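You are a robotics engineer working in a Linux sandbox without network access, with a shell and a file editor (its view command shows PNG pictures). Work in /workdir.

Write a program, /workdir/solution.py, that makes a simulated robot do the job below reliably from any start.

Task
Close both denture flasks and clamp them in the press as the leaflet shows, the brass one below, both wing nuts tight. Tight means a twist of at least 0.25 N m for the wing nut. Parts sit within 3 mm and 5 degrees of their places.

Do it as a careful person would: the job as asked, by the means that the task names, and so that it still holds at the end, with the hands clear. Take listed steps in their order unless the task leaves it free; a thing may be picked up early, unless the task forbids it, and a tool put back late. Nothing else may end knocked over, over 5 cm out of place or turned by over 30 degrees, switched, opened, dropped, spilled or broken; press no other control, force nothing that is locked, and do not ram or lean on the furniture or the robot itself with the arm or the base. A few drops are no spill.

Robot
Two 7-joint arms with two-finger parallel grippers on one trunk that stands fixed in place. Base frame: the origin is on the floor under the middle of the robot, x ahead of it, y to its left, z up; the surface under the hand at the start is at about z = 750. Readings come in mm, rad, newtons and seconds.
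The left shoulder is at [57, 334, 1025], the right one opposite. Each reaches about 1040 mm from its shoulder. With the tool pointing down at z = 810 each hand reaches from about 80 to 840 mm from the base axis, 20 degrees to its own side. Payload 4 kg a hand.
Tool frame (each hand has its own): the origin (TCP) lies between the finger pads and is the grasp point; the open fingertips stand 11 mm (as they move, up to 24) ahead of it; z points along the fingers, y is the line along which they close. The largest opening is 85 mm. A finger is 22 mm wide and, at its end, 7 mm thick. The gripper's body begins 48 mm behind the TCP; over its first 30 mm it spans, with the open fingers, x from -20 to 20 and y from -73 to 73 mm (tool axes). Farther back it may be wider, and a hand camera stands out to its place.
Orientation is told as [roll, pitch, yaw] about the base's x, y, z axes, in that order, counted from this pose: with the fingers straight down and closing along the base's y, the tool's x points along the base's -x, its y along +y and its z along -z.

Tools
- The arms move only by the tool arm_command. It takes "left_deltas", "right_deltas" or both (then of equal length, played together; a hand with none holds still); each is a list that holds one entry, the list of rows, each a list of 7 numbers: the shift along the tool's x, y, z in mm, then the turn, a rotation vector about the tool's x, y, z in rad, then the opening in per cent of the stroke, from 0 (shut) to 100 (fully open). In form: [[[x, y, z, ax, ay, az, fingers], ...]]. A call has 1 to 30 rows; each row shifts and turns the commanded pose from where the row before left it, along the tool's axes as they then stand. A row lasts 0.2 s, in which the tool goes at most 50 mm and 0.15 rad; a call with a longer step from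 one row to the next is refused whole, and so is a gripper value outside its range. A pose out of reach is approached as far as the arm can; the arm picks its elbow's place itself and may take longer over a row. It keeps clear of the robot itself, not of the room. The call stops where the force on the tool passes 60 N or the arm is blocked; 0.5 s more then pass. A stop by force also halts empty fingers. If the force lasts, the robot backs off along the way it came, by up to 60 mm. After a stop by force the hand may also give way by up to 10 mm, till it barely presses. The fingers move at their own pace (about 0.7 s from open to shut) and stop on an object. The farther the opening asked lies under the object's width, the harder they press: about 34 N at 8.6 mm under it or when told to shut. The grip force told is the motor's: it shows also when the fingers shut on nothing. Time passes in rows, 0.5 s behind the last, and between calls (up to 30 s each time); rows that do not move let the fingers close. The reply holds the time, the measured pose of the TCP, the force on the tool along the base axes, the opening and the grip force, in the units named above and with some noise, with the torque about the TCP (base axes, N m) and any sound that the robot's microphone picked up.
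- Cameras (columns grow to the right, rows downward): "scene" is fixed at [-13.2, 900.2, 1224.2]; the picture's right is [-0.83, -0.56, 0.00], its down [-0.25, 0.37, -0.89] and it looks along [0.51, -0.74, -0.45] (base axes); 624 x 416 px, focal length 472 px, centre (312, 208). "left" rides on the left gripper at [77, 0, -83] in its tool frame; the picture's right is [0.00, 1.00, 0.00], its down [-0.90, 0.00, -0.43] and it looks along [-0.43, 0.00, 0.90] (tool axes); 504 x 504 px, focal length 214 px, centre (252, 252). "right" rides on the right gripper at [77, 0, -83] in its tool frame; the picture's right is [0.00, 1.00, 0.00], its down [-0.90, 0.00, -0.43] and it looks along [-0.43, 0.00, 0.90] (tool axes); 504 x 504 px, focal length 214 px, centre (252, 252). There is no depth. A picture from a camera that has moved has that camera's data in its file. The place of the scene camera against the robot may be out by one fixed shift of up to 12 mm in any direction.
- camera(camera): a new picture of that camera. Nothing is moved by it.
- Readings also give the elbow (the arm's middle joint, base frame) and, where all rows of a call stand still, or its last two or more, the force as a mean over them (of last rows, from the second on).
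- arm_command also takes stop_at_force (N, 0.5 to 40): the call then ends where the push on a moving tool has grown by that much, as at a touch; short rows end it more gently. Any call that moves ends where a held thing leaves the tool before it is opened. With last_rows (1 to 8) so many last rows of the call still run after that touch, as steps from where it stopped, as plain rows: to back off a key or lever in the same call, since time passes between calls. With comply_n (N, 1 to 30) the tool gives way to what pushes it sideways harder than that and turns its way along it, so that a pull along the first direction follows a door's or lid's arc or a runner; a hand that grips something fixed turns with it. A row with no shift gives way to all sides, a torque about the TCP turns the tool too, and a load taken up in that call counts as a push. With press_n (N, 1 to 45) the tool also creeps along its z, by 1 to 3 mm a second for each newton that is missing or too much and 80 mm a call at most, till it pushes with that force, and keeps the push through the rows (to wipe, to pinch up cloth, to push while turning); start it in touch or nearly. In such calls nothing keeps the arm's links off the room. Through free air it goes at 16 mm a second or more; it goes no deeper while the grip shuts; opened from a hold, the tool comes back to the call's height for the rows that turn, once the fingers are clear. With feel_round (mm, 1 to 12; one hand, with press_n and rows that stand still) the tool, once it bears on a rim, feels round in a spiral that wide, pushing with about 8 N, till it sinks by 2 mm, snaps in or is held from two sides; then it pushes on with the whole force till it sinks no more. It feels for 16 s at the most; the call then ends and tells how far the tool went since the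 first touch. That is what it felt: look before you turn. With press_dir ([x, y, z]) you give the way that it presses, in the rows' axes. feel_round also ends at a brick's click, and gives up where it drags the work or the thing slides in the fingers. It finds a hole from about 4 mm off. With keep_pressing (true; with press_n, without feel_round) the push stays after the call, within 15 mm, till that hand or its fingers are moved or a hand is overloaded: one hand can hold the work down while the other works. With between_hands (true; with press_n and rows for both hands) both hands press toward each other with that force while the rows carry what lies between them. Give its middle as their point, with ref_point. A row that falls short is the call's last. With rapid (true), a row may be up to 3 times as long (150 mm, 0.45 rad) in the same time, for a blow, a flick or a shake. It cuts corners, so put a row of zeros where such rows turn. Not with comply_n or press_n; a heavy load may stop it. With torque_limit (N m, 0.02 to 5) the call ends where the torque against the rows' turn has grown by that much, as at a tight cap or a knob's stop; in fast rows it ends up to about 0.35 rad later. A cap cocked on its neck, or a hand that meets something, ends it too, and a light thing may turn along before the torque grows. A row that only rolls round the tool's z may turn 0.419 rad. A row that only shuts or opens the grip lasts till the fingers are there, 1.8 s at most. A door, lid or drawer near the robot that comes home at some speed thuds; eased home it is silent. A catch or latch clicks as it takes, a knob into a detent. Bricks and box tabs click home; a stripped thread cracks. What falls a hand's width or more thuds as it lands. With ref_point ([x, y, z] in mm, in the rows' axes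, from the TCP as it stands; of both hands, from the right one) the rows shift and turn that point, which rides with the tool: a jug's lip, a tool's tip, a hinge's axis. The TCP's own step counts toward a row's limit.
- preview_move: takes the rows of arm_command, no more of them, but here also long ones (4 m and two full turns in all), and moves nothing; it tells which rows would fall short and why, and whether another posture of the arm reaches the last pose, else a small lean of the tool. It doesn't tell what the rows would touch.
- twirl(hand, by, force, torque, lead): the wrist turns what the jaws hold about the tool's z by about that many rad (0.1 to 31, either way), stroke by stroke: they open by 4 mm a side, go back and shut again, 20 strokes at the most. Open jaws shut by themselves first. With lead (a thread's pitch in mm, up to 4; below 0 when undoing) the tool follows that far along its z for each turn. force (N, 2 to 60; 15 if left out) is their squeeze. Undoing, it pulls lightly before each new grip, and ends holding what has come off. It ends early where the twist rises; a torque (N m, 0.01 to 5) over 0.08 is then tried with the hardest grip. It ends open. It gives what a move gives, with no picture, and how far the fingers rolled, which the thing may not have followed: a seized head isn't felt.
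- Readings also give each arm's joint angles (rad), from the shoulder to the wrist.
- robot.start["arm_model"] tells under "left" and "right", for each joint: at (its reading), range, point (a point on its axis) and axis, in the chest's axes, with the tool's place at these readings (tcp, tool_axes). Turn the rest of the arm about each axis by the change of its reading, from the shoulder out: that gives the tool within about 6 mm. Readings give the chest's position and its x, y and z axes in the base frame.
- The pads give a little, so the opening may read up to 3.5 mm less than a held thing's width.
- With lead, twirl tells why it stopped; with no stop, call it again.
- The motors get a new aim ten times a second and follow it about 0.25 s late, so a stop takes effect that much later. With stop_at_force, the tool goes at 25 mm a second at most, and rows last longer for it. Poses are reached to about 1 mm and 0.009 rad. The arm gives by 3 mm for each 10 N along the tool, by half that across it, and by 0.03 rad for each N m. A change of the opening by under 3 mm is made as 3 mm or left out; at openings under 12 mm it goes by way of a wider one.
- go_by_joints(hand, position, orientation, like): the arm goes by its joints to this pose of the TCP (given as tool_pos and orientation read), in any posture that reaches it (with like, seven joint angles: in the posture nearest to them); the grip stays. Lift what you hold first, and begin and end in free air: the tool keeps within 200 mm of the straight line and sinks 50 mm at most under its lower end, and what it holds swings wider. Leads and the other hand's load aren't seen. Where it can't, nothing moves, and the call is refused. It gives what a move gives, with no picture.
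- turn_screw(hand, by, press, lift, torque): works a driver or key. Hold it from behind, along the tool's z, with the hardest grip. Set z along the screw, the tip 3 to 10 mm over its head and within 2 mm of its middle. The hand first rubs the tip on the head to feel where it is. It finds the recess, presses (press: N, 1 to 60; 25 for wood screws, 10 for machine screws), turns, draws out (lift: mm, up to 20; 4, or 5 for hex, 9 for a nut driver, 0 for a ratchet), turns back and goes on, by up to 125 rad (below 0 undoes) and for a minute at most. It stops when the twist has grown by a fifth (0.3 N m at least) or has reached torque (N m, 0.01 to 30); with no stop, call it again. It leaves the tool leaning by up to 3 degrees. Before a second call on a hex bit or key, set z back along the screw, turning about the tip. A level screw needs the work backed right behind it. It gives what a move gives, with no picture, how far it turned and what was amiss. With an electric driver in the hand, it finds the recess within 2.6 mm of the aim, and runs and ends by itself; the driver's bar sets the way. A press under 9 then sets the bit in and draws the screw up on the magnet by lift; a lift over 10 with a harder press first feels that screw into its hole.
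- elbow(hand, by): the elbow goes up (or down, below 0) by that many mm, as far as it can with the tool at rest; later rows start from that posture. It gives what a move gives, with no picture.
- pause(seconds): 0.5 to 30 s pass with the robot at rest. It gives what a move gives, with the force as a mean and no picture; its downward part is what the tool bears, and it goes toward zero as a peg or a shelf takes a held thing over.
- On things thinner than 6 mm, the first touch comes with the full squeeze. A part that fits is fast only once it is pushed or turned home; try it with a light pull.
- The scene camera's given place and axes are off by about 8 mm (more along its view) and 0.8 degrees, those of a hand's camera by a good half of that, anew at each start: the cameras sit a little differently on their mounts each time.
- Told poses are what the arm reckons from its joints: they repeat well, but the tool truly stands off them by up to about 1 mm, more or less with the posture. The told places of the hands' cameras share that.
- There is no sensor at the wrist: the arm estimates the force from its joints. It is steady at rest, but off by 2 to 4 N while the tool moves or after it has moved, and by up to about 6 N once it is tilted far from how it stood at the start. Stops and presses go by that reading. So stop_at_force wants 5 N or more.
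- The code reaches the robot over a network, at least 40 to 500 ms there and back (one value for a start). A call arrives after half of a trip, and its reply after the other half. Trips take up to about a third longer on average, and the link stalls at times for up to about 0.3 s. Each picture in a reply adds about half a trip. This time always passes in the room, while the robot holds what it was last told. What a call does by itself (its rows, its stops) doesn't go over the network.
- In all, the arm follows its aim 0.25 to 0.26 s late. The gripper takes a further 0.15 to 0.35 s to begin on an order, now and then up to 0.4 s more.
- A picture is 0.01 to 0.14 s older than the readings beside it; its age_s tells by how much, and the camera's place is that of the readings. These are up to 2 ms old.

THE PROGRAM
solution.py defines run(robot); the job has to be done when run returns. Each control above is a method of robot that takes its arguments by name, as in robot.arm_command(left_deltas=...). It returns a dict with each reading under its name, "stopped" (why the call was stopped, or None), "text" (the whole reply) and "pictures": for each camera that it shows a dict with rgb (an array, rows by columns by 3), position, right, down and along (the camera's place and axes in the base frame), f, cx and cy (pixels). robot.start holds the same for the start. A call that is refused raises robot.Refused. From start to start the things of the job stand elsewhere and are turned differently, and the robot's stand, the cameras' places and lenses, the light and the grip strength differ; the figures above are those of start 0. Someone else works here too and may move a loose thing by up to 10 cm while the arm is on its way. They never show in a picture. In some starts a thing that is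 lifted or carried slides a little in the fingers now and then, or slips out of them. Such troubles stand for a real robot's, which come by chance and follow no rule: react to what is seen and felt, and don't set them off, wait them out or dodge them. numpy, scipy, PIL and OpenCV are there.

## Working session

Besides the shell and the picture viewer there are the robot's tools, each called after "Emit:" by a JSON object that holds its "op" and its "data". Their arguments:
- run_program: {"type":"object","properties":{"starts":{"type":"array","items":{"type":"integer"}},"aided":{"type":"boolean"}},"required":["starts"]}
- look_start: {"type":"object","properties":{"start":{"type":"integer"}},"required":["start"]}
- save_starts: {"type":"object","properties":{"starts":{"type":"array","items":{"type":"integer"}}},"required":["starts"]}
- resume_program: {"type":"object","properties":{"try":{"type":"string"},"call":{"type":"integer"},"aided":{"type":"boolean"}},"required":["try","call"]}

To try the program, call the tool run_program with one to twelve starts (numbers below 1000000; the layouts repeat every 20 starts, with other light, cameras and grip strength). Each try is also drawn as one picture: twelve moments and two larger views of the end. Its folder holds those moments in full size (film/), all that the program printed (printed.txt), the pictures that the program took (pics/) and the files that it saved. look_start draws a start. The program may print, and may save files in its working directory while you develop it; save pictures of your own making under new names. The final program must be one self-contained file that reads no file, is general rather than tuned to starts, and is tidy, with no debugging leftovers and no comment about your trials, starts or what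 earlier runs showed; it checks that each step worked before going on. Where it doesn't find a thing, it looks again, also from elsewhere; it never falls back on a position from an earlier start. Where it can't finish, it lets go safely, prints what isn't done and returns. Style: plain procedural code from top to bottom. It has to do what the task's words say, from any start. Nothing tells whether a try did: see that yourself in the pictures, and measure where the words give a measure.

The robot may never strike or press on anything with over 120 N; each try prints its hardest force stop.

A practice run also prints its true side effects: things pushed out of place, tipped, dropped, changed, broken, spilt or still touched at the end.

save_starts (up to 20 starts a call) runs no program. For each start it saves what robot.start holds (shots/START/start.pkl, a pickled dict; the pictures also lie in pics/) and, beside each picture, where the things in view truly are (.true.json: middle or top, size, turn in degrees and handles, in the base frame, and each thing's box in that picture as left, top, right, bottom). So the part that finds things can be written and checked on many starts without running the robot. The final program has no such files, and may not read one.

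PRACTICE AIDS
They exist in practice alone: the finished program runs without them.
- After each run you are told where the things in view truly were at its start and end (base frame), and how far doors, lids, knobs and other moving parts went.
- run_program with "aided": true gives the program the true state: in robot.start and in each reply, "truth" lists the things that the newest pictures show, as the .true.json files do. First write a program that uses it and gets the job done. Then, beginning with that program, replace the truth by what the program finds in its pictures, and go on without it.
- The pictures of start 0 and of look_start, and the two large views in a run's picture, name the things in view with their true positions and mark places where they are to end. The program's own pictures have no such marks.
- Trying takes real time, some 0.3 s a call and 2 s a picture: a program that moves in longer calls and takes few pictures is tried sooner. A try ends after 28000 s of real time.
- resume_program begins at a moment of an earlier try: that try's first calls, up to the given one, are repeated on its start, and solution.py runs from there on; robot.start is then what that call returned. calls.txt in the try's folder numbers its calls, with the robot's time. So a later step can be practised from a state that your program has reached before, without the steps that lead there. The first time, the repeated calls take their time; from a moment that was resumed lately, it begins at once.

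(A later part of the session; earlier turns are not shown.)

Emit:
{"op": "run_program", "data": {"starts": [170,171,172,173,174,175,176,177,178,179,180,181]}}

```text
start 170: the program ran to its end; ended at 1107 s after 436 calls; force stops 0; side effects: none; picture: runs/067_start170/film.png
truly, at the start (base frame, mm): flask press middle [482.0, 51.0, 843.0], turned -92.0 degrees; brass flask bottom middle [284.0, 428.0, 778.0], turned -103.0 degrees; brass flask ring middle [514.0, 450.0, 773.0], turned -13.0 degrees; brass flask lid middle [476.0, 252.0, 766.0], turned 158.0 degrees; alloy flask bottom middle [299.0, -98.0, 778.0], turned 82.0 degrees; alloy flask ring middle [492.0, -156.0, 775.0], turned -94.0 degrees; alloy flask lid middle [545.0, -364.0, 766.0], turned 14.0 degrees; pressure bar middle [350.0, -372.0, 762.0], turned -143.0 degrees; press spring middle [344.0, 231.0, 769.0], turned -141.0 degrees; press spring middle [320.0, 142.0, 761.0], turned -102.0 degrees; wing nut middle [297.0, 203.0, 771.0], turned 81.0 degrees; wing nut middle [346.0, 7.0, 763.0], turned 21.0 degrees; right flask board middle [404.0, -220.0, 758.0], turned -94.0 degrees; flask press leaflet middle [697.0, 74.0, 883.0], turned -92.0 degrees; left flask board middle [373.0, 317.0, 760.0], turned -90.0 degrees
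truly, at the end (base frame, mm): flask press middle [482.0, 50.0, 843.0], turned -92.0 degrees; brass flask bottom middle [483.0, 50.0, 786.0], turned -92.0 degrees; brass flask ring middle [483.0, 50.0, 807.0], turned -92.0 degrees; brass flask lid middle [483.0, 50.0, 826.0], turned -91.0 degrees; alloy flask bottom middle [483.0, 50.0, 848.0], turned -92.0 degrees; alloy flask ring middle [483.0, 50.0, 869.0], turned -92.0 degrees; alloy flask lid middle [483.0, 51.0, 888.0], turned 88.0 degrees; pressure bar middle [483.0, 50.0, 896.0], turned -92.0 degrees; press spring middle [485.0, 116.0, 913.0], turned -161.0 degrees; press spring middle [480.0, -16.0, 913.0], turned -105.0 degrees; wing nut middle [484.0, 116.0, 937.0], turned 43.0 degrees; wing nut middle [480.0, -15.0, 937.0], turned 138.0 degrees; right flask board middle [404.0, -220.0, 758.0], turned -94.0 degrees; left flask board middle [373.0, 317.0, 760.0], turned -90.0 degrees
Both flasks are clamped in the press and both nuts are tight.

start 171: the program ran to its end; ended at 1207 s after 474 calls; force stops 0; side effects: none; picture: runs/067_start171/film.png
truly, at the start (base frame, mm): flask press middle [442.0, 114.0, 843.0], turned -102.0 degrees; brass flask bottom middle [321.0, 537.0, 778.0], turned -56.0 degrees; brass flask ring middle [525.0, 519.0, 775.0], turned 167.0 degrees; brass flask lid middle [480.0, 310.0, 766.0], turned 2.0 degrees; alloy flask bottom middle [312.0, -107.0, 778.0], turned -95.0 degrees; alloy flask ring middle [477.0, -102.0, 775.0], turned -123.0 degrees; alloy flask lid middle [484.0, -338.0, 765.0], turned 10.0 degrees; pressure bar middle [334.0, -296.0, 772.0], turned 55.0 degrees; press spring middle [319.0, 196.0, 761.0], turned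 176.0 degrees; press spring middle [314.0, 52.0, 761.0], turned -150.0 degrees; wing nut middle [384.0, 347.0, 771.0], turned -147.0 degrees; wing nut middle [291.0, 135.0, 763.0], turned 68.0 degrees; left flask board middle [392.0, 413.0, 760.0], turned -90.0 degrees; right flask board middle [396.0, -196.0, 758.0], turned -81.0 degrees; flask press leaflet middle [733.0, 111.0, 883.0], turned -80.0 degrees
truly, at the end (base frame, mm): flask press middle [442.0, 114.0, 843.0], turned -102.0 degrees; brass flask bottom middle [442.0, 113.0, 786.0], turned -102.0 degrees; brass flask ring middle [443.0, 113.0, 807.0], turned 78.0 degrees; brass flask lid middle [443.0, 113.0, 826.0], turned 78.0 degrees; alloy flask bottom middle [442.0, 113.0, 848.0], turned -102.0 degrees; alloy flask ring middle [442.0, 114.0, 869.0], turned -102.0 degrees; alloy flask lid middle [442.0, 114.0, 888.0], turned 78.0 degrees; pressure bar middle [442.0, 113.0, 896.0], turned 78.0 degrees; press spring middle [429.0, 49.0, 913.0], turned 168.0 degrees; press spring middle [456.0, 178.0, 913.0], turned -161.0 degrees; wing nut middle [455.0, 178.0, 937.0], turned 119.0 degrees; wing nut middle [429.0, 49.0, 937.0], turned -168.0 degrees; left flask board middle [392.0, 413.0, 760.0], turned -90.0 degrees; right flask board middle [396.0, -196.0, 758.0], turned -81.0 degrees
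brass bottom: it has slipped out of the fingers
brass ring: it has slipped out of the fingers
second nut: it has been moved
Both flasks are clamped in the press and both nuts are tight.

start 172: the program ran to its end; ended at 1159 s after 431 calls; force stops 0; side effects: none; picture: runs/067_start172/film.png
truly, at the start (base frame, mm): flask press middle [492.0, 58.0, 843.0], turned -87.0 degrees; brass flask bottom middle [311.0, 209.0, 778.0], turned 140.0 degrees; brass flask ring middle [601.0, 434.0, 775.0], turned 53.0 degrees; brass flask lid middle [529.0, 299.0, 766.0], turned 87.0 degrees; alloy flask bottom middle [289.0, -158.0, 777.0], turned -150.0 degrees; alloy flask ring middle [308.0, 49.0, 767.0], turned -5.0 degrees; alloy flask lid middle [585.0, -121.0, 766.0], turned -5.0 degrees; pressure bar middle [615.0, -366.0, 763.0], turned 84.0 degrees; press spring middle [472.0, 523.0, 761.0], turned -67.0 degrees; press spring middle [388.0, -29.0, 761.0], turned -76.0 degrees; wing nut middle [409.0, 549.0, 763.0], turned 159.0 degrees; wing nut middle [628.0, 136.0, 763.0], turned -133.0 degrees; left flask board middle [455.0, 340.0, 760.0], turned -90.0 degrees; right flask board middle [464.0, -222.0, 758.0], turned -86.0 degrees; flask press leaflet middle [792.0, 66.0, 883.0], turned -86.0 degrees
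truly, at the end (base frame, mm): flask press middle [492.0, 58.0, 843.0], turned -88.0 degrees; brass flask bottom middle [492.0, 58.0, 786.0], turned -88.0 degrees; brass flask ring middle [492.0, 58.0, 807.0], turned -88.0 degrees; brass flask lid middle [492.0, 58.0, 826.0], turned 92.0 degrees; alloy flask bottom middle [492.0, 58.0, 848.0], turned -88.0 degrees; alloy flask ring middle [492.0, 57.0, 869.0], turned -88.0 degrees; alloy flask lid middle [492.0, 58.0, 888.0], turned -88.0 degrees; pressure bar middle [492.0, 58.0, 896.0], turned 92.0 degrees; press spring middle [495.0, -8.0, 912.0], turned -60.0 degrees; press spring middle [489.0, 124.0, 913.0], turned -67.0 degrees; wing nut middle [495.0, -8.0, 936.0], turned 61.0 degrees; wing nut middle [490.0, 124.0, 937.0], turned 27.0 degrees; left flask board middle [455.0, 340.0, 760.0], turned -90.0 degrees; right flask board middle [464.0, -222.0, 758.0], turned -86.0 degrees
Both flasks are clamped in the press and both nuts are tight.

start 173: the program ran to its end; ended at 1286 s after 482 calls; force stops 0; side effects: none; picture: runs/067_start173/film.png
truly, at the start (base frame, mm): flask press middle [591.0, 84.0, 843.0], turned -87.0 degrees; brass flask bottom middle [463.0, 481.0, 778.0], turned 83.0 degrees; brass flask ring middle [657.0, 557.0, 772.0], turned -74.0 degrees; brass flask lid middle [589.0, 274.0, 766.0], turned -2.0 degrees; alloy flask bottom middle [444.0, -123.0, 778.0], turned -91.0 degrees; alloy flask ring middle [598.0, -116.0, 775.0], turned -71.0 degrees; alloy flask lid middle [552.0, -352.0, 764.0], turned 148.0 degrees; pressure bar middle [371.0, -288.0, 764.0], turned -79.0 degrees; press spring middle [709.0, 357.0, 769.0], turned 142.0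 degrees; press spring middle [447.0, 127.0, 761.0], turned -119.0 degrees; wing nut middle [366.0, 359.0, 763.0], turned 65.0 degrees; wing nut middle [464.0, 79.0, 763.0], turned -170.0 degrees; right flask board middle [527.0, -194.0, 758.0], turned -91.0 degrees; left flask board middle [555.0, 390.0, 760.0], turned -90.0 degrees; flask press leaflet middle [864.0, 112.0, 883.0], turned -96.0 degrees
truly, at the end (base frame, mm): flask press middle [592.0, 84.0, 843.0], turned -87.0 degrees; brass flask bottom middle [592.0, 84.0, 786.0], turned -87.0 degrees; brass flask ring middle [592.0, 84.0, 807.0], turned 93.0 degrees; brass flask lid middle [592.0, 84.0, 826.0], turned 93.0 degrees; alloy flask bottom middle [592.0, 84.0, 848.0], turned -87.0 degrees; alloy flask ring middle [591.0, 84.0, 869.0], turned 93.0 degrees; alloy flask lid middle [592.0, 84.0, 888.0], turned -87.0 degrees; pressure bar middle [592.0, 84.0, 896.0], turned 93.0 degrees; press spring middle [595.0, 19.0, 913.0], turned 134.0 degrees; press spring middle [588.0, 149.0, 913.0], turned -122.0 degrees; wing nut middle [595.0, 18.0, 937.0], turned 163.0 degrees; wing nut middle [588.0, 150.0, 937.0], turned -39.0 degrees; left flask board middle [555.0, 390.0, 760.0], turned -90.0 degrees; right flask board middle [527.0, -194.0, 758.0], turned -91.0 degrees
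bar: there is no clear way
Both flasks are clamped in the press and both nuts are tight.

start 174: the program ran to its end; ended at 1001 s after 456 calls; force stops 0; side effects: none; picture: runs/067_start174/film.png
truly, at the start (base frame, mm): flask press middle [583.0, 55.0, 843.0], turned -90.0 degrees; brass flask bottom middle [424.0, 103.0, 770.0], turned -9.0 degrees; brass flask ring middle [681.0, 408.0, 774.0], turned 81.0 degrees; brass flask lid middle [580.0, 241.0, 766.0], turned -32.0 degrees; alloy flask bottom middle [347.0, -121.0, 778.0], turned 5.0 degrees; alloy flask ring middle [485.0, -116.0, 775.0], turned -91.0 degrees; alloy flask lid middle [615.0, -301.0, 766.0], turned -103.0 degrees; pressure bar middle [372.0, -286.0, 768.0], turned -97.0 degrees; press spring middle [638.0, 534.0, 761.0], turned 97.0 degrees; press spring middle [369.0, 503.0, 760.0], turned -176.0 degrees; wing nut middle [409.0, 412.0, 771.0], turned 112.0 degrees; wing nut middle [344.0, -4.0, 763.0], turned 151.0 degrees; left flask board middle [505.0, 340.0, 760.0], turned -90.0 degrees; right flask board middle [508.0, -193.0, 758.0], turned -92.0 degrees; flask press leaflet middle [797.0, 48.0, 883.0], turned -89.0 degrees
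truly, at the end (base frame, mm): flask press middle [583.0, 55.0, 843.0], turned -90.0 degrees; brass flask bottom middle [584.0, 55.0, 786.0], turned -90.0 degrees; brass flask ring middle [584.0, 61.0, 807.0], turned -97.0 degrees; brass flask lid middle [585.0, 62.0, 826.0], turned -97.0 degrees; alloy flask bottom middle [587.0, 67.0, 851.0], turned -102.0 degrees; alloy flask ring middle [589.0, 68.0, 872.0], turned -102.0 degrees; alloy flask lid middle [591.0, 68.0, 891.0], turned -102.0 degrees; pressure bar middle [583.0, 55.0, 900.0], turned 90.0 degrees; press spring middle [583.0, 122.0, 914.0], turned 27.0 degrees; press spring middle [584.0, -12.0, 920.0], turned -119.0 degrees; wing nut middle [583.0, -11.0, 944.0], turned 173.0 degrees; wing nut middle [583.0, 121.0, 938.0], turned -162.0 degrees; left flask board middle [505.0, 340.0, 760.0], turned -90.0 degrees; right flask board middle [508.0, -193.0, 758.0], turned -92.0 degrees
second spring: it has turned in the fingers
Both flasks are clamped in the press and both nuts are tight.

start 175: the program ran to its end; ended at 1140 s after 473 calls; force stops 0; side effects: none; picture: runs/067_start175/film.png
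truly, at the start (base frame, mm): flask press middle [585.0, 22.0, 843.0], turned -100.0 degrees; brass flask bottom middle [419.0, 284.0, 778.0], turned -88.0 degrees; brass flask ring middle [638.0, 337.0, 775.0], turned -95.0 degrees; brass flask lid middle [603.0, 205.0, 766.0], turned 80.0 degrees; alloy flask bottom middle [352.0, -108.0, 777.0], turned -34.0 degrees; alloy flask ring middle [576.0, -193.0, 775.0], turned -91.0 degrees; alloy flask lid middle [595.0, -413.0, 765.0], turned 149.0 degrees; pressure bar middle [434.0, -358.0, 771.0], turned 134.0 degrees; press spring middle [393.0, 0.0, 761.0], turned -130.0 degrees; press spring middle [403.0, 451.0, 760.0], turned 5.0 degrees; wing nut middle [375.0, 90.0, 763.0], turned 65.0 degrees; wing nut middle [323.0, 249.0, 763.0], turned -90.0 degrees; right flask board middle [491.0, -262.0, 758.0], turned -91.0 degrees; left flask board middle [505.0, 290.0, 760.0], turned -90.0 degrees; flask press leaflet middle [817.0, 26.0, 883.0], turned -87.0 degrees
truly, at the end (base frame, mm): flask press middle [585.0, 22.0, 843.0], turned -100.0 degrees; brass flask bottom middle [585.0, 22.0, 786.0], turned -100.0 degrees; brass flask ring middle [586.0, 22.0, 807.0], turned -100.0 degrees; brass flask lid middle [586.0, 22.0, 826.0], turned 80.0 degrees; alloy flask bottom middle [586.0, 22.0, 848.0], turned -100.0 degrees; alloy flask ring middle [585.0, 22.0, 869.0], turned -100.0 degrees; alloy flask lid middle [585.0, 22.0, 888.0], turned -100.0 degrees; pressure bar middle [584.0, 22.0, 896.0], turned -100.0 degrees; press spring middle [596.0, 87.0, 912.0], turned -140.0 degrees; press spring middle [574.0, -42.0, 913.0], turned -55.0 degrees; wing nut middle [596.0, 87.0, 936.0], turned 97.0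 degrees; wing nut middle [573.0, -43.0, 937.0], turned 29.0 degrees; right flask board middle [491.0, -262.0, 758.0], turned -91.0 degrees; left flask board middle [505.0, 290.0, 760.0], turned -90.0 degrees
Both flasks are clamped in the press and both nuts are tight.

start 176: the program ran to its end; ended at 1150 s after 464 calls; force stops 0; side effects: none; picture: runs/067_start176/film.png
truly, at the start (base frame, mm): flask press middle [489.0, 108.0, 843.0], turned -100.0 degrees; brass flask bottom middle [373.0, 443.0, 778.0], turned -100.0 degrees; brass flask ring middle [518.0, 485.0, 775.0], turned -14.0 degrees; brass flask lid middle [455.0, 322.0, 766.0], turned 89.0 degrees; alloy flask bottom middle [295.0, -1.0, 776.0], turned 141.0 degrees; alloy flask ring middle [521.0, -59.0, 775.0], turned 93.0 degrees; alloy flask lid middle [413.0, -213.0, 766.0], turned 162.0 degrees; pressure bar middle [274.0, -231.0, 768.0], turned -89.0 degrees; press spring middle [300.0, 175.0, 761.0], turned -120.0 degrees; press spring middle [382.0, 591.0, 761.0], turned -92.0 degrees; wing nut middle [198.0, 434.0, 763.0], turned -40.0 degrees; wing nut middle [368.0, 137.0, 763.0], turned 96.0 degrees; left flask board middle [405.0, 390.0, 760.0], turned -90.0 degrees; right flask board middle [405.0, -160.0, 758.0], turned -90.0 degrees; steel tray middle [620.0, 860.0, 761.0], turned -90.0 degrees; flask press leaflet middle [727.0, 115.0, 883.0], turned -91.0 degrees
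truly, at the end (base frame, mm): flask press middle [489.0, 108.0, 843.0], turned -100.0 degrees; brass flask bottom middle [489.0, 108.0, 786.0], turned -100.0 degrees; brass flask ring middle [488.0, 108.0, 807.0], turned -100.0 degrees; brass flask lid middle [488.0, 108.0, 826.0], turned 80.0 degrees; alloy flask bottom middle [489.0, 108.0, 848.0], turned -100.0 degrees; alloy flask ring middle [489.0, 108.0, 869.0], turned 80.0 degrees; alloy flask lid middle [490.0, 108.0, 888.0], turned -100.0 degrees; pressure bar middle [488.0, 108.0, 896.0], turned 80.0 degrees; press spring middle [500.0, 173.0, 913.0], turned -130.0 degrees; press spring middle [478.0, 43.0, 913.0], turned -101.0 degrees; wing nut middle [500.0, 173.0, 937.0], turned 15.0 degrees; wing nut middle [477.0, 43.0, 937.0], turned -54.0 degrees; left flask board middle [405.0, 390.0, 760.0], turned -90.0 degrees; right flask board middle [405.0, -160.0, 758.0], turned -90.0 degrees
Both flasks are clamped in the press and both nuts are tight.

start 177: the program ran to its end; ended at 1062 s after 456 calls; force stops 0; side effects: none; picture: runs/067_start177/film.png
truly, at the start (base frame, mm): flask press middle [458.0, 117.0, 843.0], turned -102.0 degrees; brass flask bottom middle [406.0, 564.0, 777.0], turned -68.0 degrees; brass flask ring middle [587.0, 490.0, 773.0], turned -68.0 degrees; brass flask lid middle [282.0, 180.0, 758.0], turned 13.0 degrees; alloy flask bottom middle [276.0, -31.0, 778.0], turned 70.0 degrees; alloy flask ring middle [536.0, -112.0, 775.0], turned -178.0 degrees; alloy flask lid middle [490.0, -305.0, 765.0], turned 135.0 degrees; pressure bar middle [422.0, -78.0, 764.0], turned 67.0 degrees; press spring middle [502.0, 351.0, 769.0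], turned -152.0 degrees; press spring middle [318.0, 438.0, 769.0], turned -107.0 degrees; wing nut middle [305.0, 79.0, 763.0], turned -176.0 degrees; wing nut middle [244.0, 389.0, 771.0], turned -148.0 degrees; left flask board middle [401.0, 419.0, 760.0], turned -90.0 degrees; right flask board middle [407.0, -148.0, 758.0], turned -95.0 degrees; flask press leaflet middle [719.0, 118.0, 883.0], turned -90.0 degrees
truly, at the end (base frame, mm): flask press middle [458.0, 117.0, 843.0], turned -102.0 degrees; brass flask bottom middle [458.0, 117.0, 786.0], turned -102.0 degrees; brass flask ring middle [458.0, 117.0, 807.0], turned -102.0 degrees; brass flask lid middle [459.0, 117.0, 826.0], turned -102.0 degrees; alloy flask bottom middle [458.0, 117.0, 848.0], turned -102.0 degrees; alloy flask ring middle [458.0, 118.0, 869.0], turned -102.0 degrees; alloy flask lid middle [458.0, 117.0, 888.0], turned -102.0 degrees; pressure bar middle [458.0, 118.0, 896.0], turned 78.0 degrees; press spring middle [444.0, 52.0, 913.0], turned -157.0 degrees; press spring middle [472.0, 181.0, 913.0], turned -100.0 degrees; wing nut middle [471.0, 182.0, 937.0], turned -168.0 degrees; wing nut middle [444.0, 53.0, 937.0], turned 11.0 degrees; left flask board middle [401.0, 419.0, 760.0], turned -90.0 degrees; right flask board middle [407.0, -148.0, 758.0], turned -95.0 degrees; flask press leaflet middle [719.0, 118.0, 883.0], turned -90.0 degrees
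Both flasks are clamped in the press and both nuts are tight.

start 178: the program ran to its end; ended at 1104 s after 463 calls; force stops 0; side effects: none; picture: runs/067_start178/film.png
truly, at the start (base frame, mm): flask press middle [477.0, 53.0, 843.0], turned -114.0 degrees; brass flask bottom middle [288.0, 438.0, 778.0], turned 13.0 degrees; brass flask ring middle [467.0, 461.0, 775.0], turned -13.0 degrees; brass flask lid middle [479.0, 260.0, 766.0], turned -9.0 degrees; alloy flask bottom middle [301.0, -196.0, 778.0], turned 74.0 degrees; alloy flask ring middle [505.0, -160.0, 775.0], turned 12.0 degrees; alloy flask lid middle [559.0, -317.0, 765.0], turned -50.0 degrees; pressure bar middle [398.0, -368.0, 763.0], turned 48.0 degrees; press spring middle [400.0, 286.0, 769.0], turned 132.0 degrees; press spring middle [273.0, 56.0, 761.0], turned -114.0 degrees; wing nut middle [338.0, 57.0, 763.0], turned -107.0 degrees; wing nut middle [300.0, 204.0, 760.0], turned -10.0 degrees; left flask board middle [408.0, 358.0, 760.0], turned -95.0 degrees; right flask board middle [390.0, -224.0, 758.0], turned -90.0 degrees; flask press leaflet middle [740.0, 31.0, 883.0], turned -97.0 degrees
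truly, at the end (base frame, mm): flask press middle [477.0, 53.0, 843.0], turned -114.0 degrees; brass flask bottom middle [477.0, 52.0, 786.0], turned -114.0 degrees; brass flask ring middle [478.0, 52.0, 807.0], turned -114.0 degrees; brass flask lid middle [478.0, 52.0, 826.0], turned 66.0 degrees; alloy flask bottom middle [478.0, 52.0, 848.0], turned -114.0 degrees; alloy flask ring middle [477.0, 53.0, 869.0], turned 66.0 degrees; alloy flask lid middle [477.0, 52.0, 888.0], turned -114.0 degrees; pressure bar middle [478.0, 52.0, 896.0], turned 66.0 degrees; press spring middle [505.0, 113.0, 913.0], turned 140.0 degrees; press spring middle [450.0, -9.0, 912.0], turned -121.0 degrees; wing nut middle [505.0, 113.0, 937.0], turned 77.0 degrees; wing nut middle [450.0, -8.0, 936.0], turned -127.0 degrees; left flask board middle [408.0, 358.0, 760.0], turned -95.0 degrees; right flask board middle [390.0, -224.0, 758.0], turned -90.0 degrees
brass bottom: it has slipped out of the fingers
Both flasks are clamped in the press and both nuts are tight.

start 179: the program ran to its end; ended at 1198 s after 480 calls; force stops 0; side effects: none; picture: runs/067_start179/film.png
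truly, at the start (base frame, mm): flask press middle [591.0, 62.0, 843.0], turned -77.0 degrees; brass flask bottom middle [458.0, 528.0, 775.0], turned 127.0 degrees; brass flask ring middle [616.0, 535.0, 773.0], turned -17.0 degrees; brass flask lid middle [430.0, 127.0, 758.0], turned 170.0 degrees; alloy flask bottom middle [445.0, -162.0, 778.0], turned 30.0 degrees; alloy flask ring middle [633.0, -142.0, 775.0], turned -53.0 degrees; alloy flask lid middle [695.0, -303.0, 766.0], turned 46.0 degrees; pressure bar middle [431.0, -363.0, 764.0], turned -62.0 degrees; press spring middle [372.0, 413.0, 761.0], turned 103.0 degrees; press spring middle [462.0, -29.0, 761.0], turned 126.0 degrees; wing nut middle [667.0, 286.0, 771.0], turned 105.0 degrees; wing nut middle [552.0, 235.0, 771.0], turned -99.0 degrees; right flask board middle [563.0, -234.0, 758.0], turned -88.0 degrees; left flask board middle [567.0, 368.0, 760.0], turned -88.0 degrees
truly, at the end (base frame, mm): flask press middle [591.0, 62.0, 843.0], turned -77.0 degrees; brass flask bottom middle [591.0, 62.0, 786.0], turned -77.0 degrees; brass flask ring middle [591.0, 62.0, 807.0], turned -77.0 degrees; brass flask lid middle [591.0, 62.0, 826.0], turned -77.0 degrees; alloy flask bottom middle [590.0, 62.0, 848.0], turned -77.0 degrees; alloy flask ring middle [591.0, 62.0, 869.0], turned -77.0 degrees; alloy flask lid middle [592.0, 62.0, 888.0], turned 103.0 degrees; pressure bar middle [590.0, 62.0, 896.0], turned -77.0 degrees; press spring middle [607.0, -3.0, 913.0], turned 115.0 degrees; press spring middle [576.0, 126.0, 913.0], turned 130.0 degrees; wing nut middle [606.0, -2.0, 937.0], turned 115.0 degrees; wing nut middle [576.0, 126.0, 937.0], turned -157.0 degrees; left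 flask board middle [567.0, 368.0, 760.0], turned -88.0 degrees; right flask board middle [563.0, -234.0, 758.0], turned -88.0 degrees
brass lid: it has slipped out of the fingers
first nut: it has slipped out of the fingers
Both flasks are clamped in the press and both nuts are tight.

start 180: the program ran to its end; ended at 1295 s after 490 calls; force stops 0; side effects: none; picture: runs/067_start180/film.png
truly, at the start (base frame, mm): flask press middle [455.0, 115.0, 843.0], turned -90.0 degrees; brass flask bottom middle [317.0, 453.0, 778.0], turned -89.0 degrees; brass flask ring middle [574.0, 505.0, 772.0], turned -12.0 degrees; brass flask lid middle [461.0, 315.0, 766.0], turned 17.0 degrees; alloy flask bottom middle [295.0, 126.0, 770.0], turned -40.0 degrees; alloy flask ring middle [279.0, -65.0, 775.0], turned -3.0 degrees; alloy flask lid middle [525.0, -237.0, 766.0], turned -108.0 degrees; pressure bar middle [314.0, -260.0, 770.0], turned 114.0 degrees; press spring middle [380.0, 562.0, 761.0], turned 32.0 degrees; press spring middle [566.0, 44.0, 761.0], turned 133.0 degrees; wing nut middle [297.0, 557.0, 759.0], turned 12.0 degrees; wing nut middle [362.0, 246.0, 771.0], turned -69.0 degrees; right flask board middle [412.0, -157.0, 758.0], turned -93.0 degrees; left flask board middle [403.0, 385.0, 760.0], turned -89.0 degrees; flask press leaflet middle [739.0, 103.0, 883.0], turned -91.0 degrees
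truly, at the end (base frame, mm): flask press middle [455.0, 115.0, 843.0], turned -90.0 degrees; brass flask bottom middle [455.0, 115.0, 786.0], turned -90.0 degrees; brass flask ring middle [455.0, 114.0, 807.0], turned -90.0 degrees; brass flask lid middle [455.0, 114.0, 826.0], turned 90.0 degrees; alloy flask bottom middle [455.0, 114.0, 848.0], turned -90.0 degrees; alloy flask ring middle [455.0, 114.0, 869.0], turned -90.0 degrees; alloy flask lid middle [456.0, 115.0, 888.0], turned -90.0 degrees; pressure bar middle [456.0, 115.0, 896.0], turned -90.0 degrees; press spring middle [455.0, 48.0, 912.0], turned 28.0 degrees; press spring middle [456.0, 181.0, 913.0], turned 119.0 degrees; wing nut middle [455.0, 49.0, 936.0], turned 58.0 degrees; wing nut middle [455.0, 181.0, 937.0], turned 82.0 degrees; left flask board middle [403.0, 385.0, 760.0], turned -89.0 degrees; right flask board middle [412.0, -157.0, 758.0], turned -93.0 degrees
brass ring: it has been moved
Both flasks are clamped in the press and both nuts are tight.

start 181: the program ran to its end; ended at 1072 s after 480 calls; force stops 0; side effects: none; picture: runs/067_start181/film.png
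truly, at the start (base frame, mm): flask press middle [516.0, 95.0, 843.0], turned -85.0 degrees; brass flask bottom middle [314.0, 481.0, 778.0], turned 165.0 degrees; brass flask ring middle [522.0, 508.0, 775.0], turned 38.0 degrees; brass flask lid middle [528.0, 271.0, 766.0], turned 90.0 degrees; alloy flask bottom middle [307.0, -132.0, 778.0], turned -170.0 degrees; alloy flask ring middle [521.0, -155.0, 775.0], turned -156.0 degrees; alloy flask lid middle [502.0, -336.0, 766.0], turned -66.0 degrees; pressure bar middle [329.0, -341.0, 766.0], turned -108.0 degrees; press spring middle [408.0, 229.0, 760.0], turned 175.0 degrees; press spring middle [348.0, 58.0, 761.0], turned -125.0 degrees; wing nut middle [362.0, 352.0, 771.0], turned -170.0 degrees; wing nut middle [327.0, 213.0, 763.0], turned -59.0 degrees; left flask board middle [455.0, 390.0, 760.0], turned -90.0 degrees; right flask board middle [458.0, -196.0, 758.0], turned -87.0 degrees; flask press leaflet middle [757.0, 139.0, 883.0], turned -88.0 degrees
truly, at the end (base frame, mm): flask press middle [516.0, 95.0, 843.0], turned -85.0 degrees; brass flask bottom middle [516.0, 95.0, 786.0], turned -85.0 degrees; brass flask ring middle [517.0, 95.0, 807.0], turned 95.0 degrees; brass flask lid middle [517.0, 95.0, 826.0], turned 95.0 degrees; alloy flask bottom middle [516.0, 95.0, 848.0], turned -85.0 degrees; alloy flask ring middle [517.0, 95.0, 869.0], turned 96.0 degrees; alloy flask lid middle [517.0, 95.0, 888.0], turned 96.0 degrees; pressure bar middle [516.0, 95.0, 896.0], turned -85.0 degrees; press spring middle [522.0, 31.0, 913.0], turned 174.0 degrees; press spring middle [509.0, 162.0, 913.0], turned 58.0 degrees; wing nut middle [509.0, 161.0, 937.0], turned 142.0 degrees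; wing nut middle [522.0, 30.0, 937.0], turned -1.0 degrees; left flask board middle [455.0, 390.0, 760.0], turned -90.0 degrees; right flask board middle [458.0, -196.0, 758.0], turned -87.0 degrees
brass ring: it has slipped out of the fingers
first spring: it has slipped out of the fingers
second nut: it has slipped out of the fingers
Both flasks are clamped in the press and both nuts are tight.
```

```bash
cd /workdir && ls runs/067_start174 && ls runs/067_start174/pics | head -100 && cat runs/067_start174/printed.txt && wc -l runs/067_start174/calls.txt && diff solution.py <(cat /tmp/src_067/[0-9]*.py) && echo same
```

```text
calls.txt
film
film.png
pics
printed.txt
solution.py
000_left.json
000_left.png
000_right.json
000_right.png
000_scene.json
000_scene.png
006_left.json
006_left.png
009_left.json
009_left.png
011_left.json
011_left.png
014_left.json
014_left.png
019_right.json
019_right.png
022_right.json
022_right.png
025_right.json
025_right.png
028_right.json
028_right.png
030_right.json
030_right.png
033_right.json
033_right.png
039_left.json
039_left.png
041_left.json
041_left.png
044_left.json
044_left.png
047_left.json
047_left.png
049_left.json
049_left.png
053_left.json
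053_left.png
058_left.json
058_left.png
061_left.json
061_left.png
064_left.json
064_left.png
068_left.json
068_left.png
072_left.json
072_left.png
074_left.json
074_left.png
078_left.json
078_left.png
082_left.json
082_left.png
086_left.json
086_left.png
089_left.json
089_left.png
093_left.json
093_left.png
096_left.json
096_left.png
099_left.json
099_left.png
102_left.json
102_left.png
108_left.json
108_left.png
111_left.json
111_left.png
115_left.json
115_left.png
119_left.json
119_left.png
123_right.json
123_right.png
125_right.json
125_right.png
131_left.json
131_left.png
136_left.json
136_left.png
138_left.json
138_left.png
141_left.json
141_left.png
144_left.json
144_left.png
149_right.json
149_right.png
151_right.json
151_right.png
157_left.json
157_left.png
161_left.json
161_left.png
163_left.json
163_left.png
166_left.json
166_left.png
second spring: it has turned in the fingers
Both flasks are clamped in the press and both nuts are tight.
456 runs/067_start174/calls.txt
same
```

View /workdir/runs/067_start174/film.png

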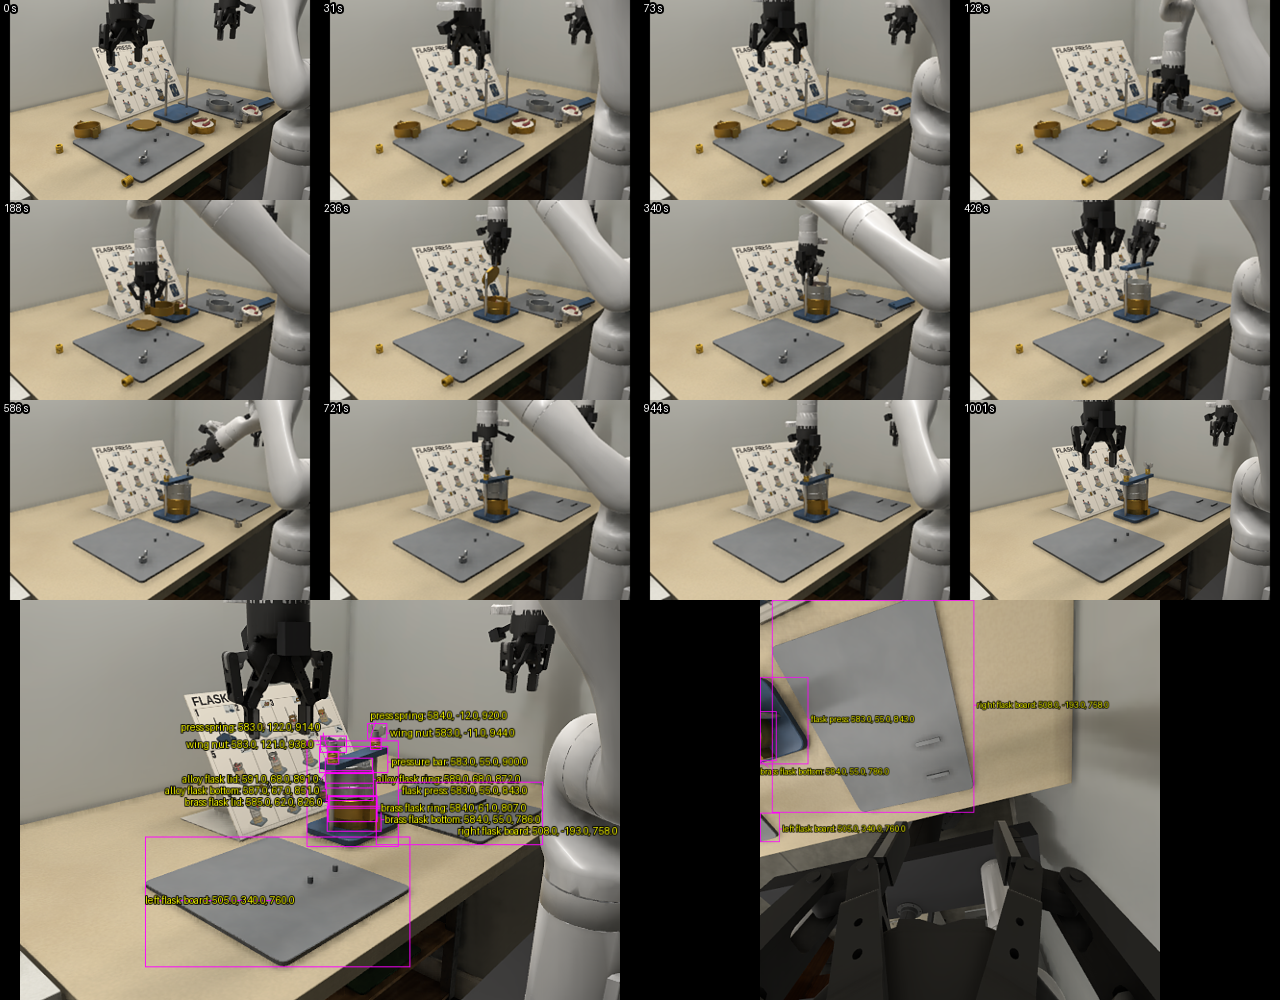

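```bash
cd /workdir && cat dev/rv.py | head -80; ls runs/067_start174/pics/*.png | sed 's/.*\///' | tr '\n' ' '; echo; cut -c1-150 runs/067_start174/calls.txt | sed -n 1,12p
```

```text
import sys,glob,pickle,time
for f in sorted(glob.glob('/workdir/src/[0-9]*.py')): exec(compile(open(f).read(),f,'exec'))
sys.path.insert(0,'/workdir/dev')
from mont import mont,L
np.set_printoptions(precision=2,suppress=True,linewidth=200)
def V(run,n,state=True):
    d=L(glob.glob(f'/workdir/runs/{run}/v{n:03d}.pkl')[0])
    if state:
        MOUNT.update(d['mount']); TABLE_TINT.update(d['tint']); THINGS[:]=d['things']; AIM.update(d['aim']); OPENING.update(d['opening'])
        STATE.update(table=d['table'],press=THINGS[0],held=None,busy=None)
    return dict(make_view(d['hand'],d['pic'],d['tool'],d['gap']),rgb=d['pic']['rgb'],truth=d['truth'],n=n)
def TH(name): return [t for t in THINGS if t.get('name')==name][0]
def desc(F): return f'{F[:3,3].round(1)} yaw {math.degrees(yaw_of(F)):.1f} tilt {math.degrees(tilt_of(F)):.1f}'
def draw(view,things,box=None,s=2,others=(),extra=None):
    im=cv2.resize(view['rgb'].astype(np.uint8),None,fx=s,fy=s,interpolation=cv2.INTER_CUBIC); allp=[]
    for k,F in things:
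        p,h=visible_edges(view,SHAPES[k],F,others)
        if not len(p): continue
        px,_=project(view,apply(F,p)); n=edge_normals(view,px,h@F[:3,:3].T); o,c=edge_offsets(view,px,n,1.2)
        allp.append(px)
        for q,cc in zip(px,c): cv2.circle(im,tuple(int(v) for v in ((q+.5)*s-.5)*16),16 if s>2 else 12,(0,255,0) if cc>.4 else (255,0,0),-1,cv2.LINE_AA,4)
    if extra is not None:
        for q in project(view,extra)[0]: cv2.circle(im,tuple(int(v) for v in ((q+.5)*s-.5)*16),24,(0,0,255),-1,cv2.LINE_AA,4)
    if box and allp:
        allp=np.concatenate(allp); c=((allp.min(0)+allp.max(0))/2*s).astype(int); c=np.clip(c,box//2,504*s-box//2)
        im=im[c[1]-box//2:c[1]+box//2,c[0]-box//2:c[0]+box//2]
    elif box: im=im[:box,:box]
    return np.ascontiguousarray(im)
def sheet(ims,name,cols=3):
    h=max(i.shape[0] for i in ims); w=max(i.shape[1] for i in ims); rows=-(-len(ims)//cols)
    out=np.zeros((rows*h,min(cols,len(ims))*w,3),np.uint8)
    for k,i in enumerate(ims): out[k//cols*h:k//cols*h+i.shape[0],k%cols*w:k%cols*w+i.shape[1]]=i
    cv2.imwrite(f'/workdir/view/{name}.png',out[...,::-1])
import json
def VP(run,n,ref,gap=85):
    "view from a plain run's picture; ref = a harness view of the same start and hand"
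    f=glob.glob(f'/workdir/runs/{run}/pics/{n:03d}_*.png')[0]; hand=f.split('_')[-1][:-4]
    pic=json.load(open(f[:-3]+'json')); pic['rgb']=cv2.imread(f)[...,::-1].copy()
    given=np.eye(4); given[:3]=np.array([pic[k] for k in ("right","down","along","position")],float).T
    assert ref['hand']==hand
    return dict(make_view(hand,pic,given@inv(ref['given'])@ref['tool'],gap),rgb=pic['rgb'])
000_left.png 000_right.png 000_scene.png 006_left.png 009_left.png 011_left.png 014_left.png 019_right.png 022_right.png 025_right.png 028_right.png 030_right.png 033_right.png 039_left.png 041_left.png 044_left.png 047_left.png 049_left.png 053_left.png 058_left.png 061_left.png 064_left.png 068_left.png 072_left.png 074_left.png 078_left.png 082_left.png 086_left.png 089_left.png 093_left.png 096_left.png 099_left.png 102_left.png 108_left.png 111_left.png 115_left.png 119_left.png 123_right.png 125_right.png 131_left.png 136_left.png 138_left.png 141_left.png 144_left.png 149_right.png 151_right.png 157_left.png 161_left.png 163_left.png 166_left.png 170_left.png 174_right.png 176_right.png 180_right.png 185_right.png 188_right.png 191_right.png 194_right.png 197_right.png 199_right.png 203_right.png 207_right.png 211_right.png 214_right.png 217_right.png 222_left.png 225_left.png 228_left.png 232_left.png 234_left.png 238_left.png 241_left.png 244_left.png 246_left.png 249_left.png 254_left.png 257_left.png 260_left.png 262_left.png 265_left.png 269_left.png 272_left.png 274_left.png 276_left.png 278_left.png 282_left.png 284_left.png 286_left.png 288_left.png 291_left.png 293_left.png 295_left.png 301_left.png 308_left.png 311_left.png 313_left.png 315_left.png 320_right.png 324_right.png 326_right.png 330_right.png 333_right.png 337_left.png 339_left.png 342_left.png 347_left.png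 349_left.png 352_left.png 354_left.png 410_left.png 412_left.png 415_left.png 419_left.png 422_left.png 425_left.png 428_left.png 449_right.png 464_left.png 480_right.png 495_left.png 
1 7.8 s go_by_joints
2 16.4 s go_by_joints
3 19.6 s arm_command
4 19.6 s camera
5 22.0 s arm_command
6 22.1 s camera
7 24.5 s arm_command
8 24.6 s camera
9 30.6 s arm_command
10 30.7 s camera
11 34.9 s arm_command
12 36.4 s go_by_joints
```

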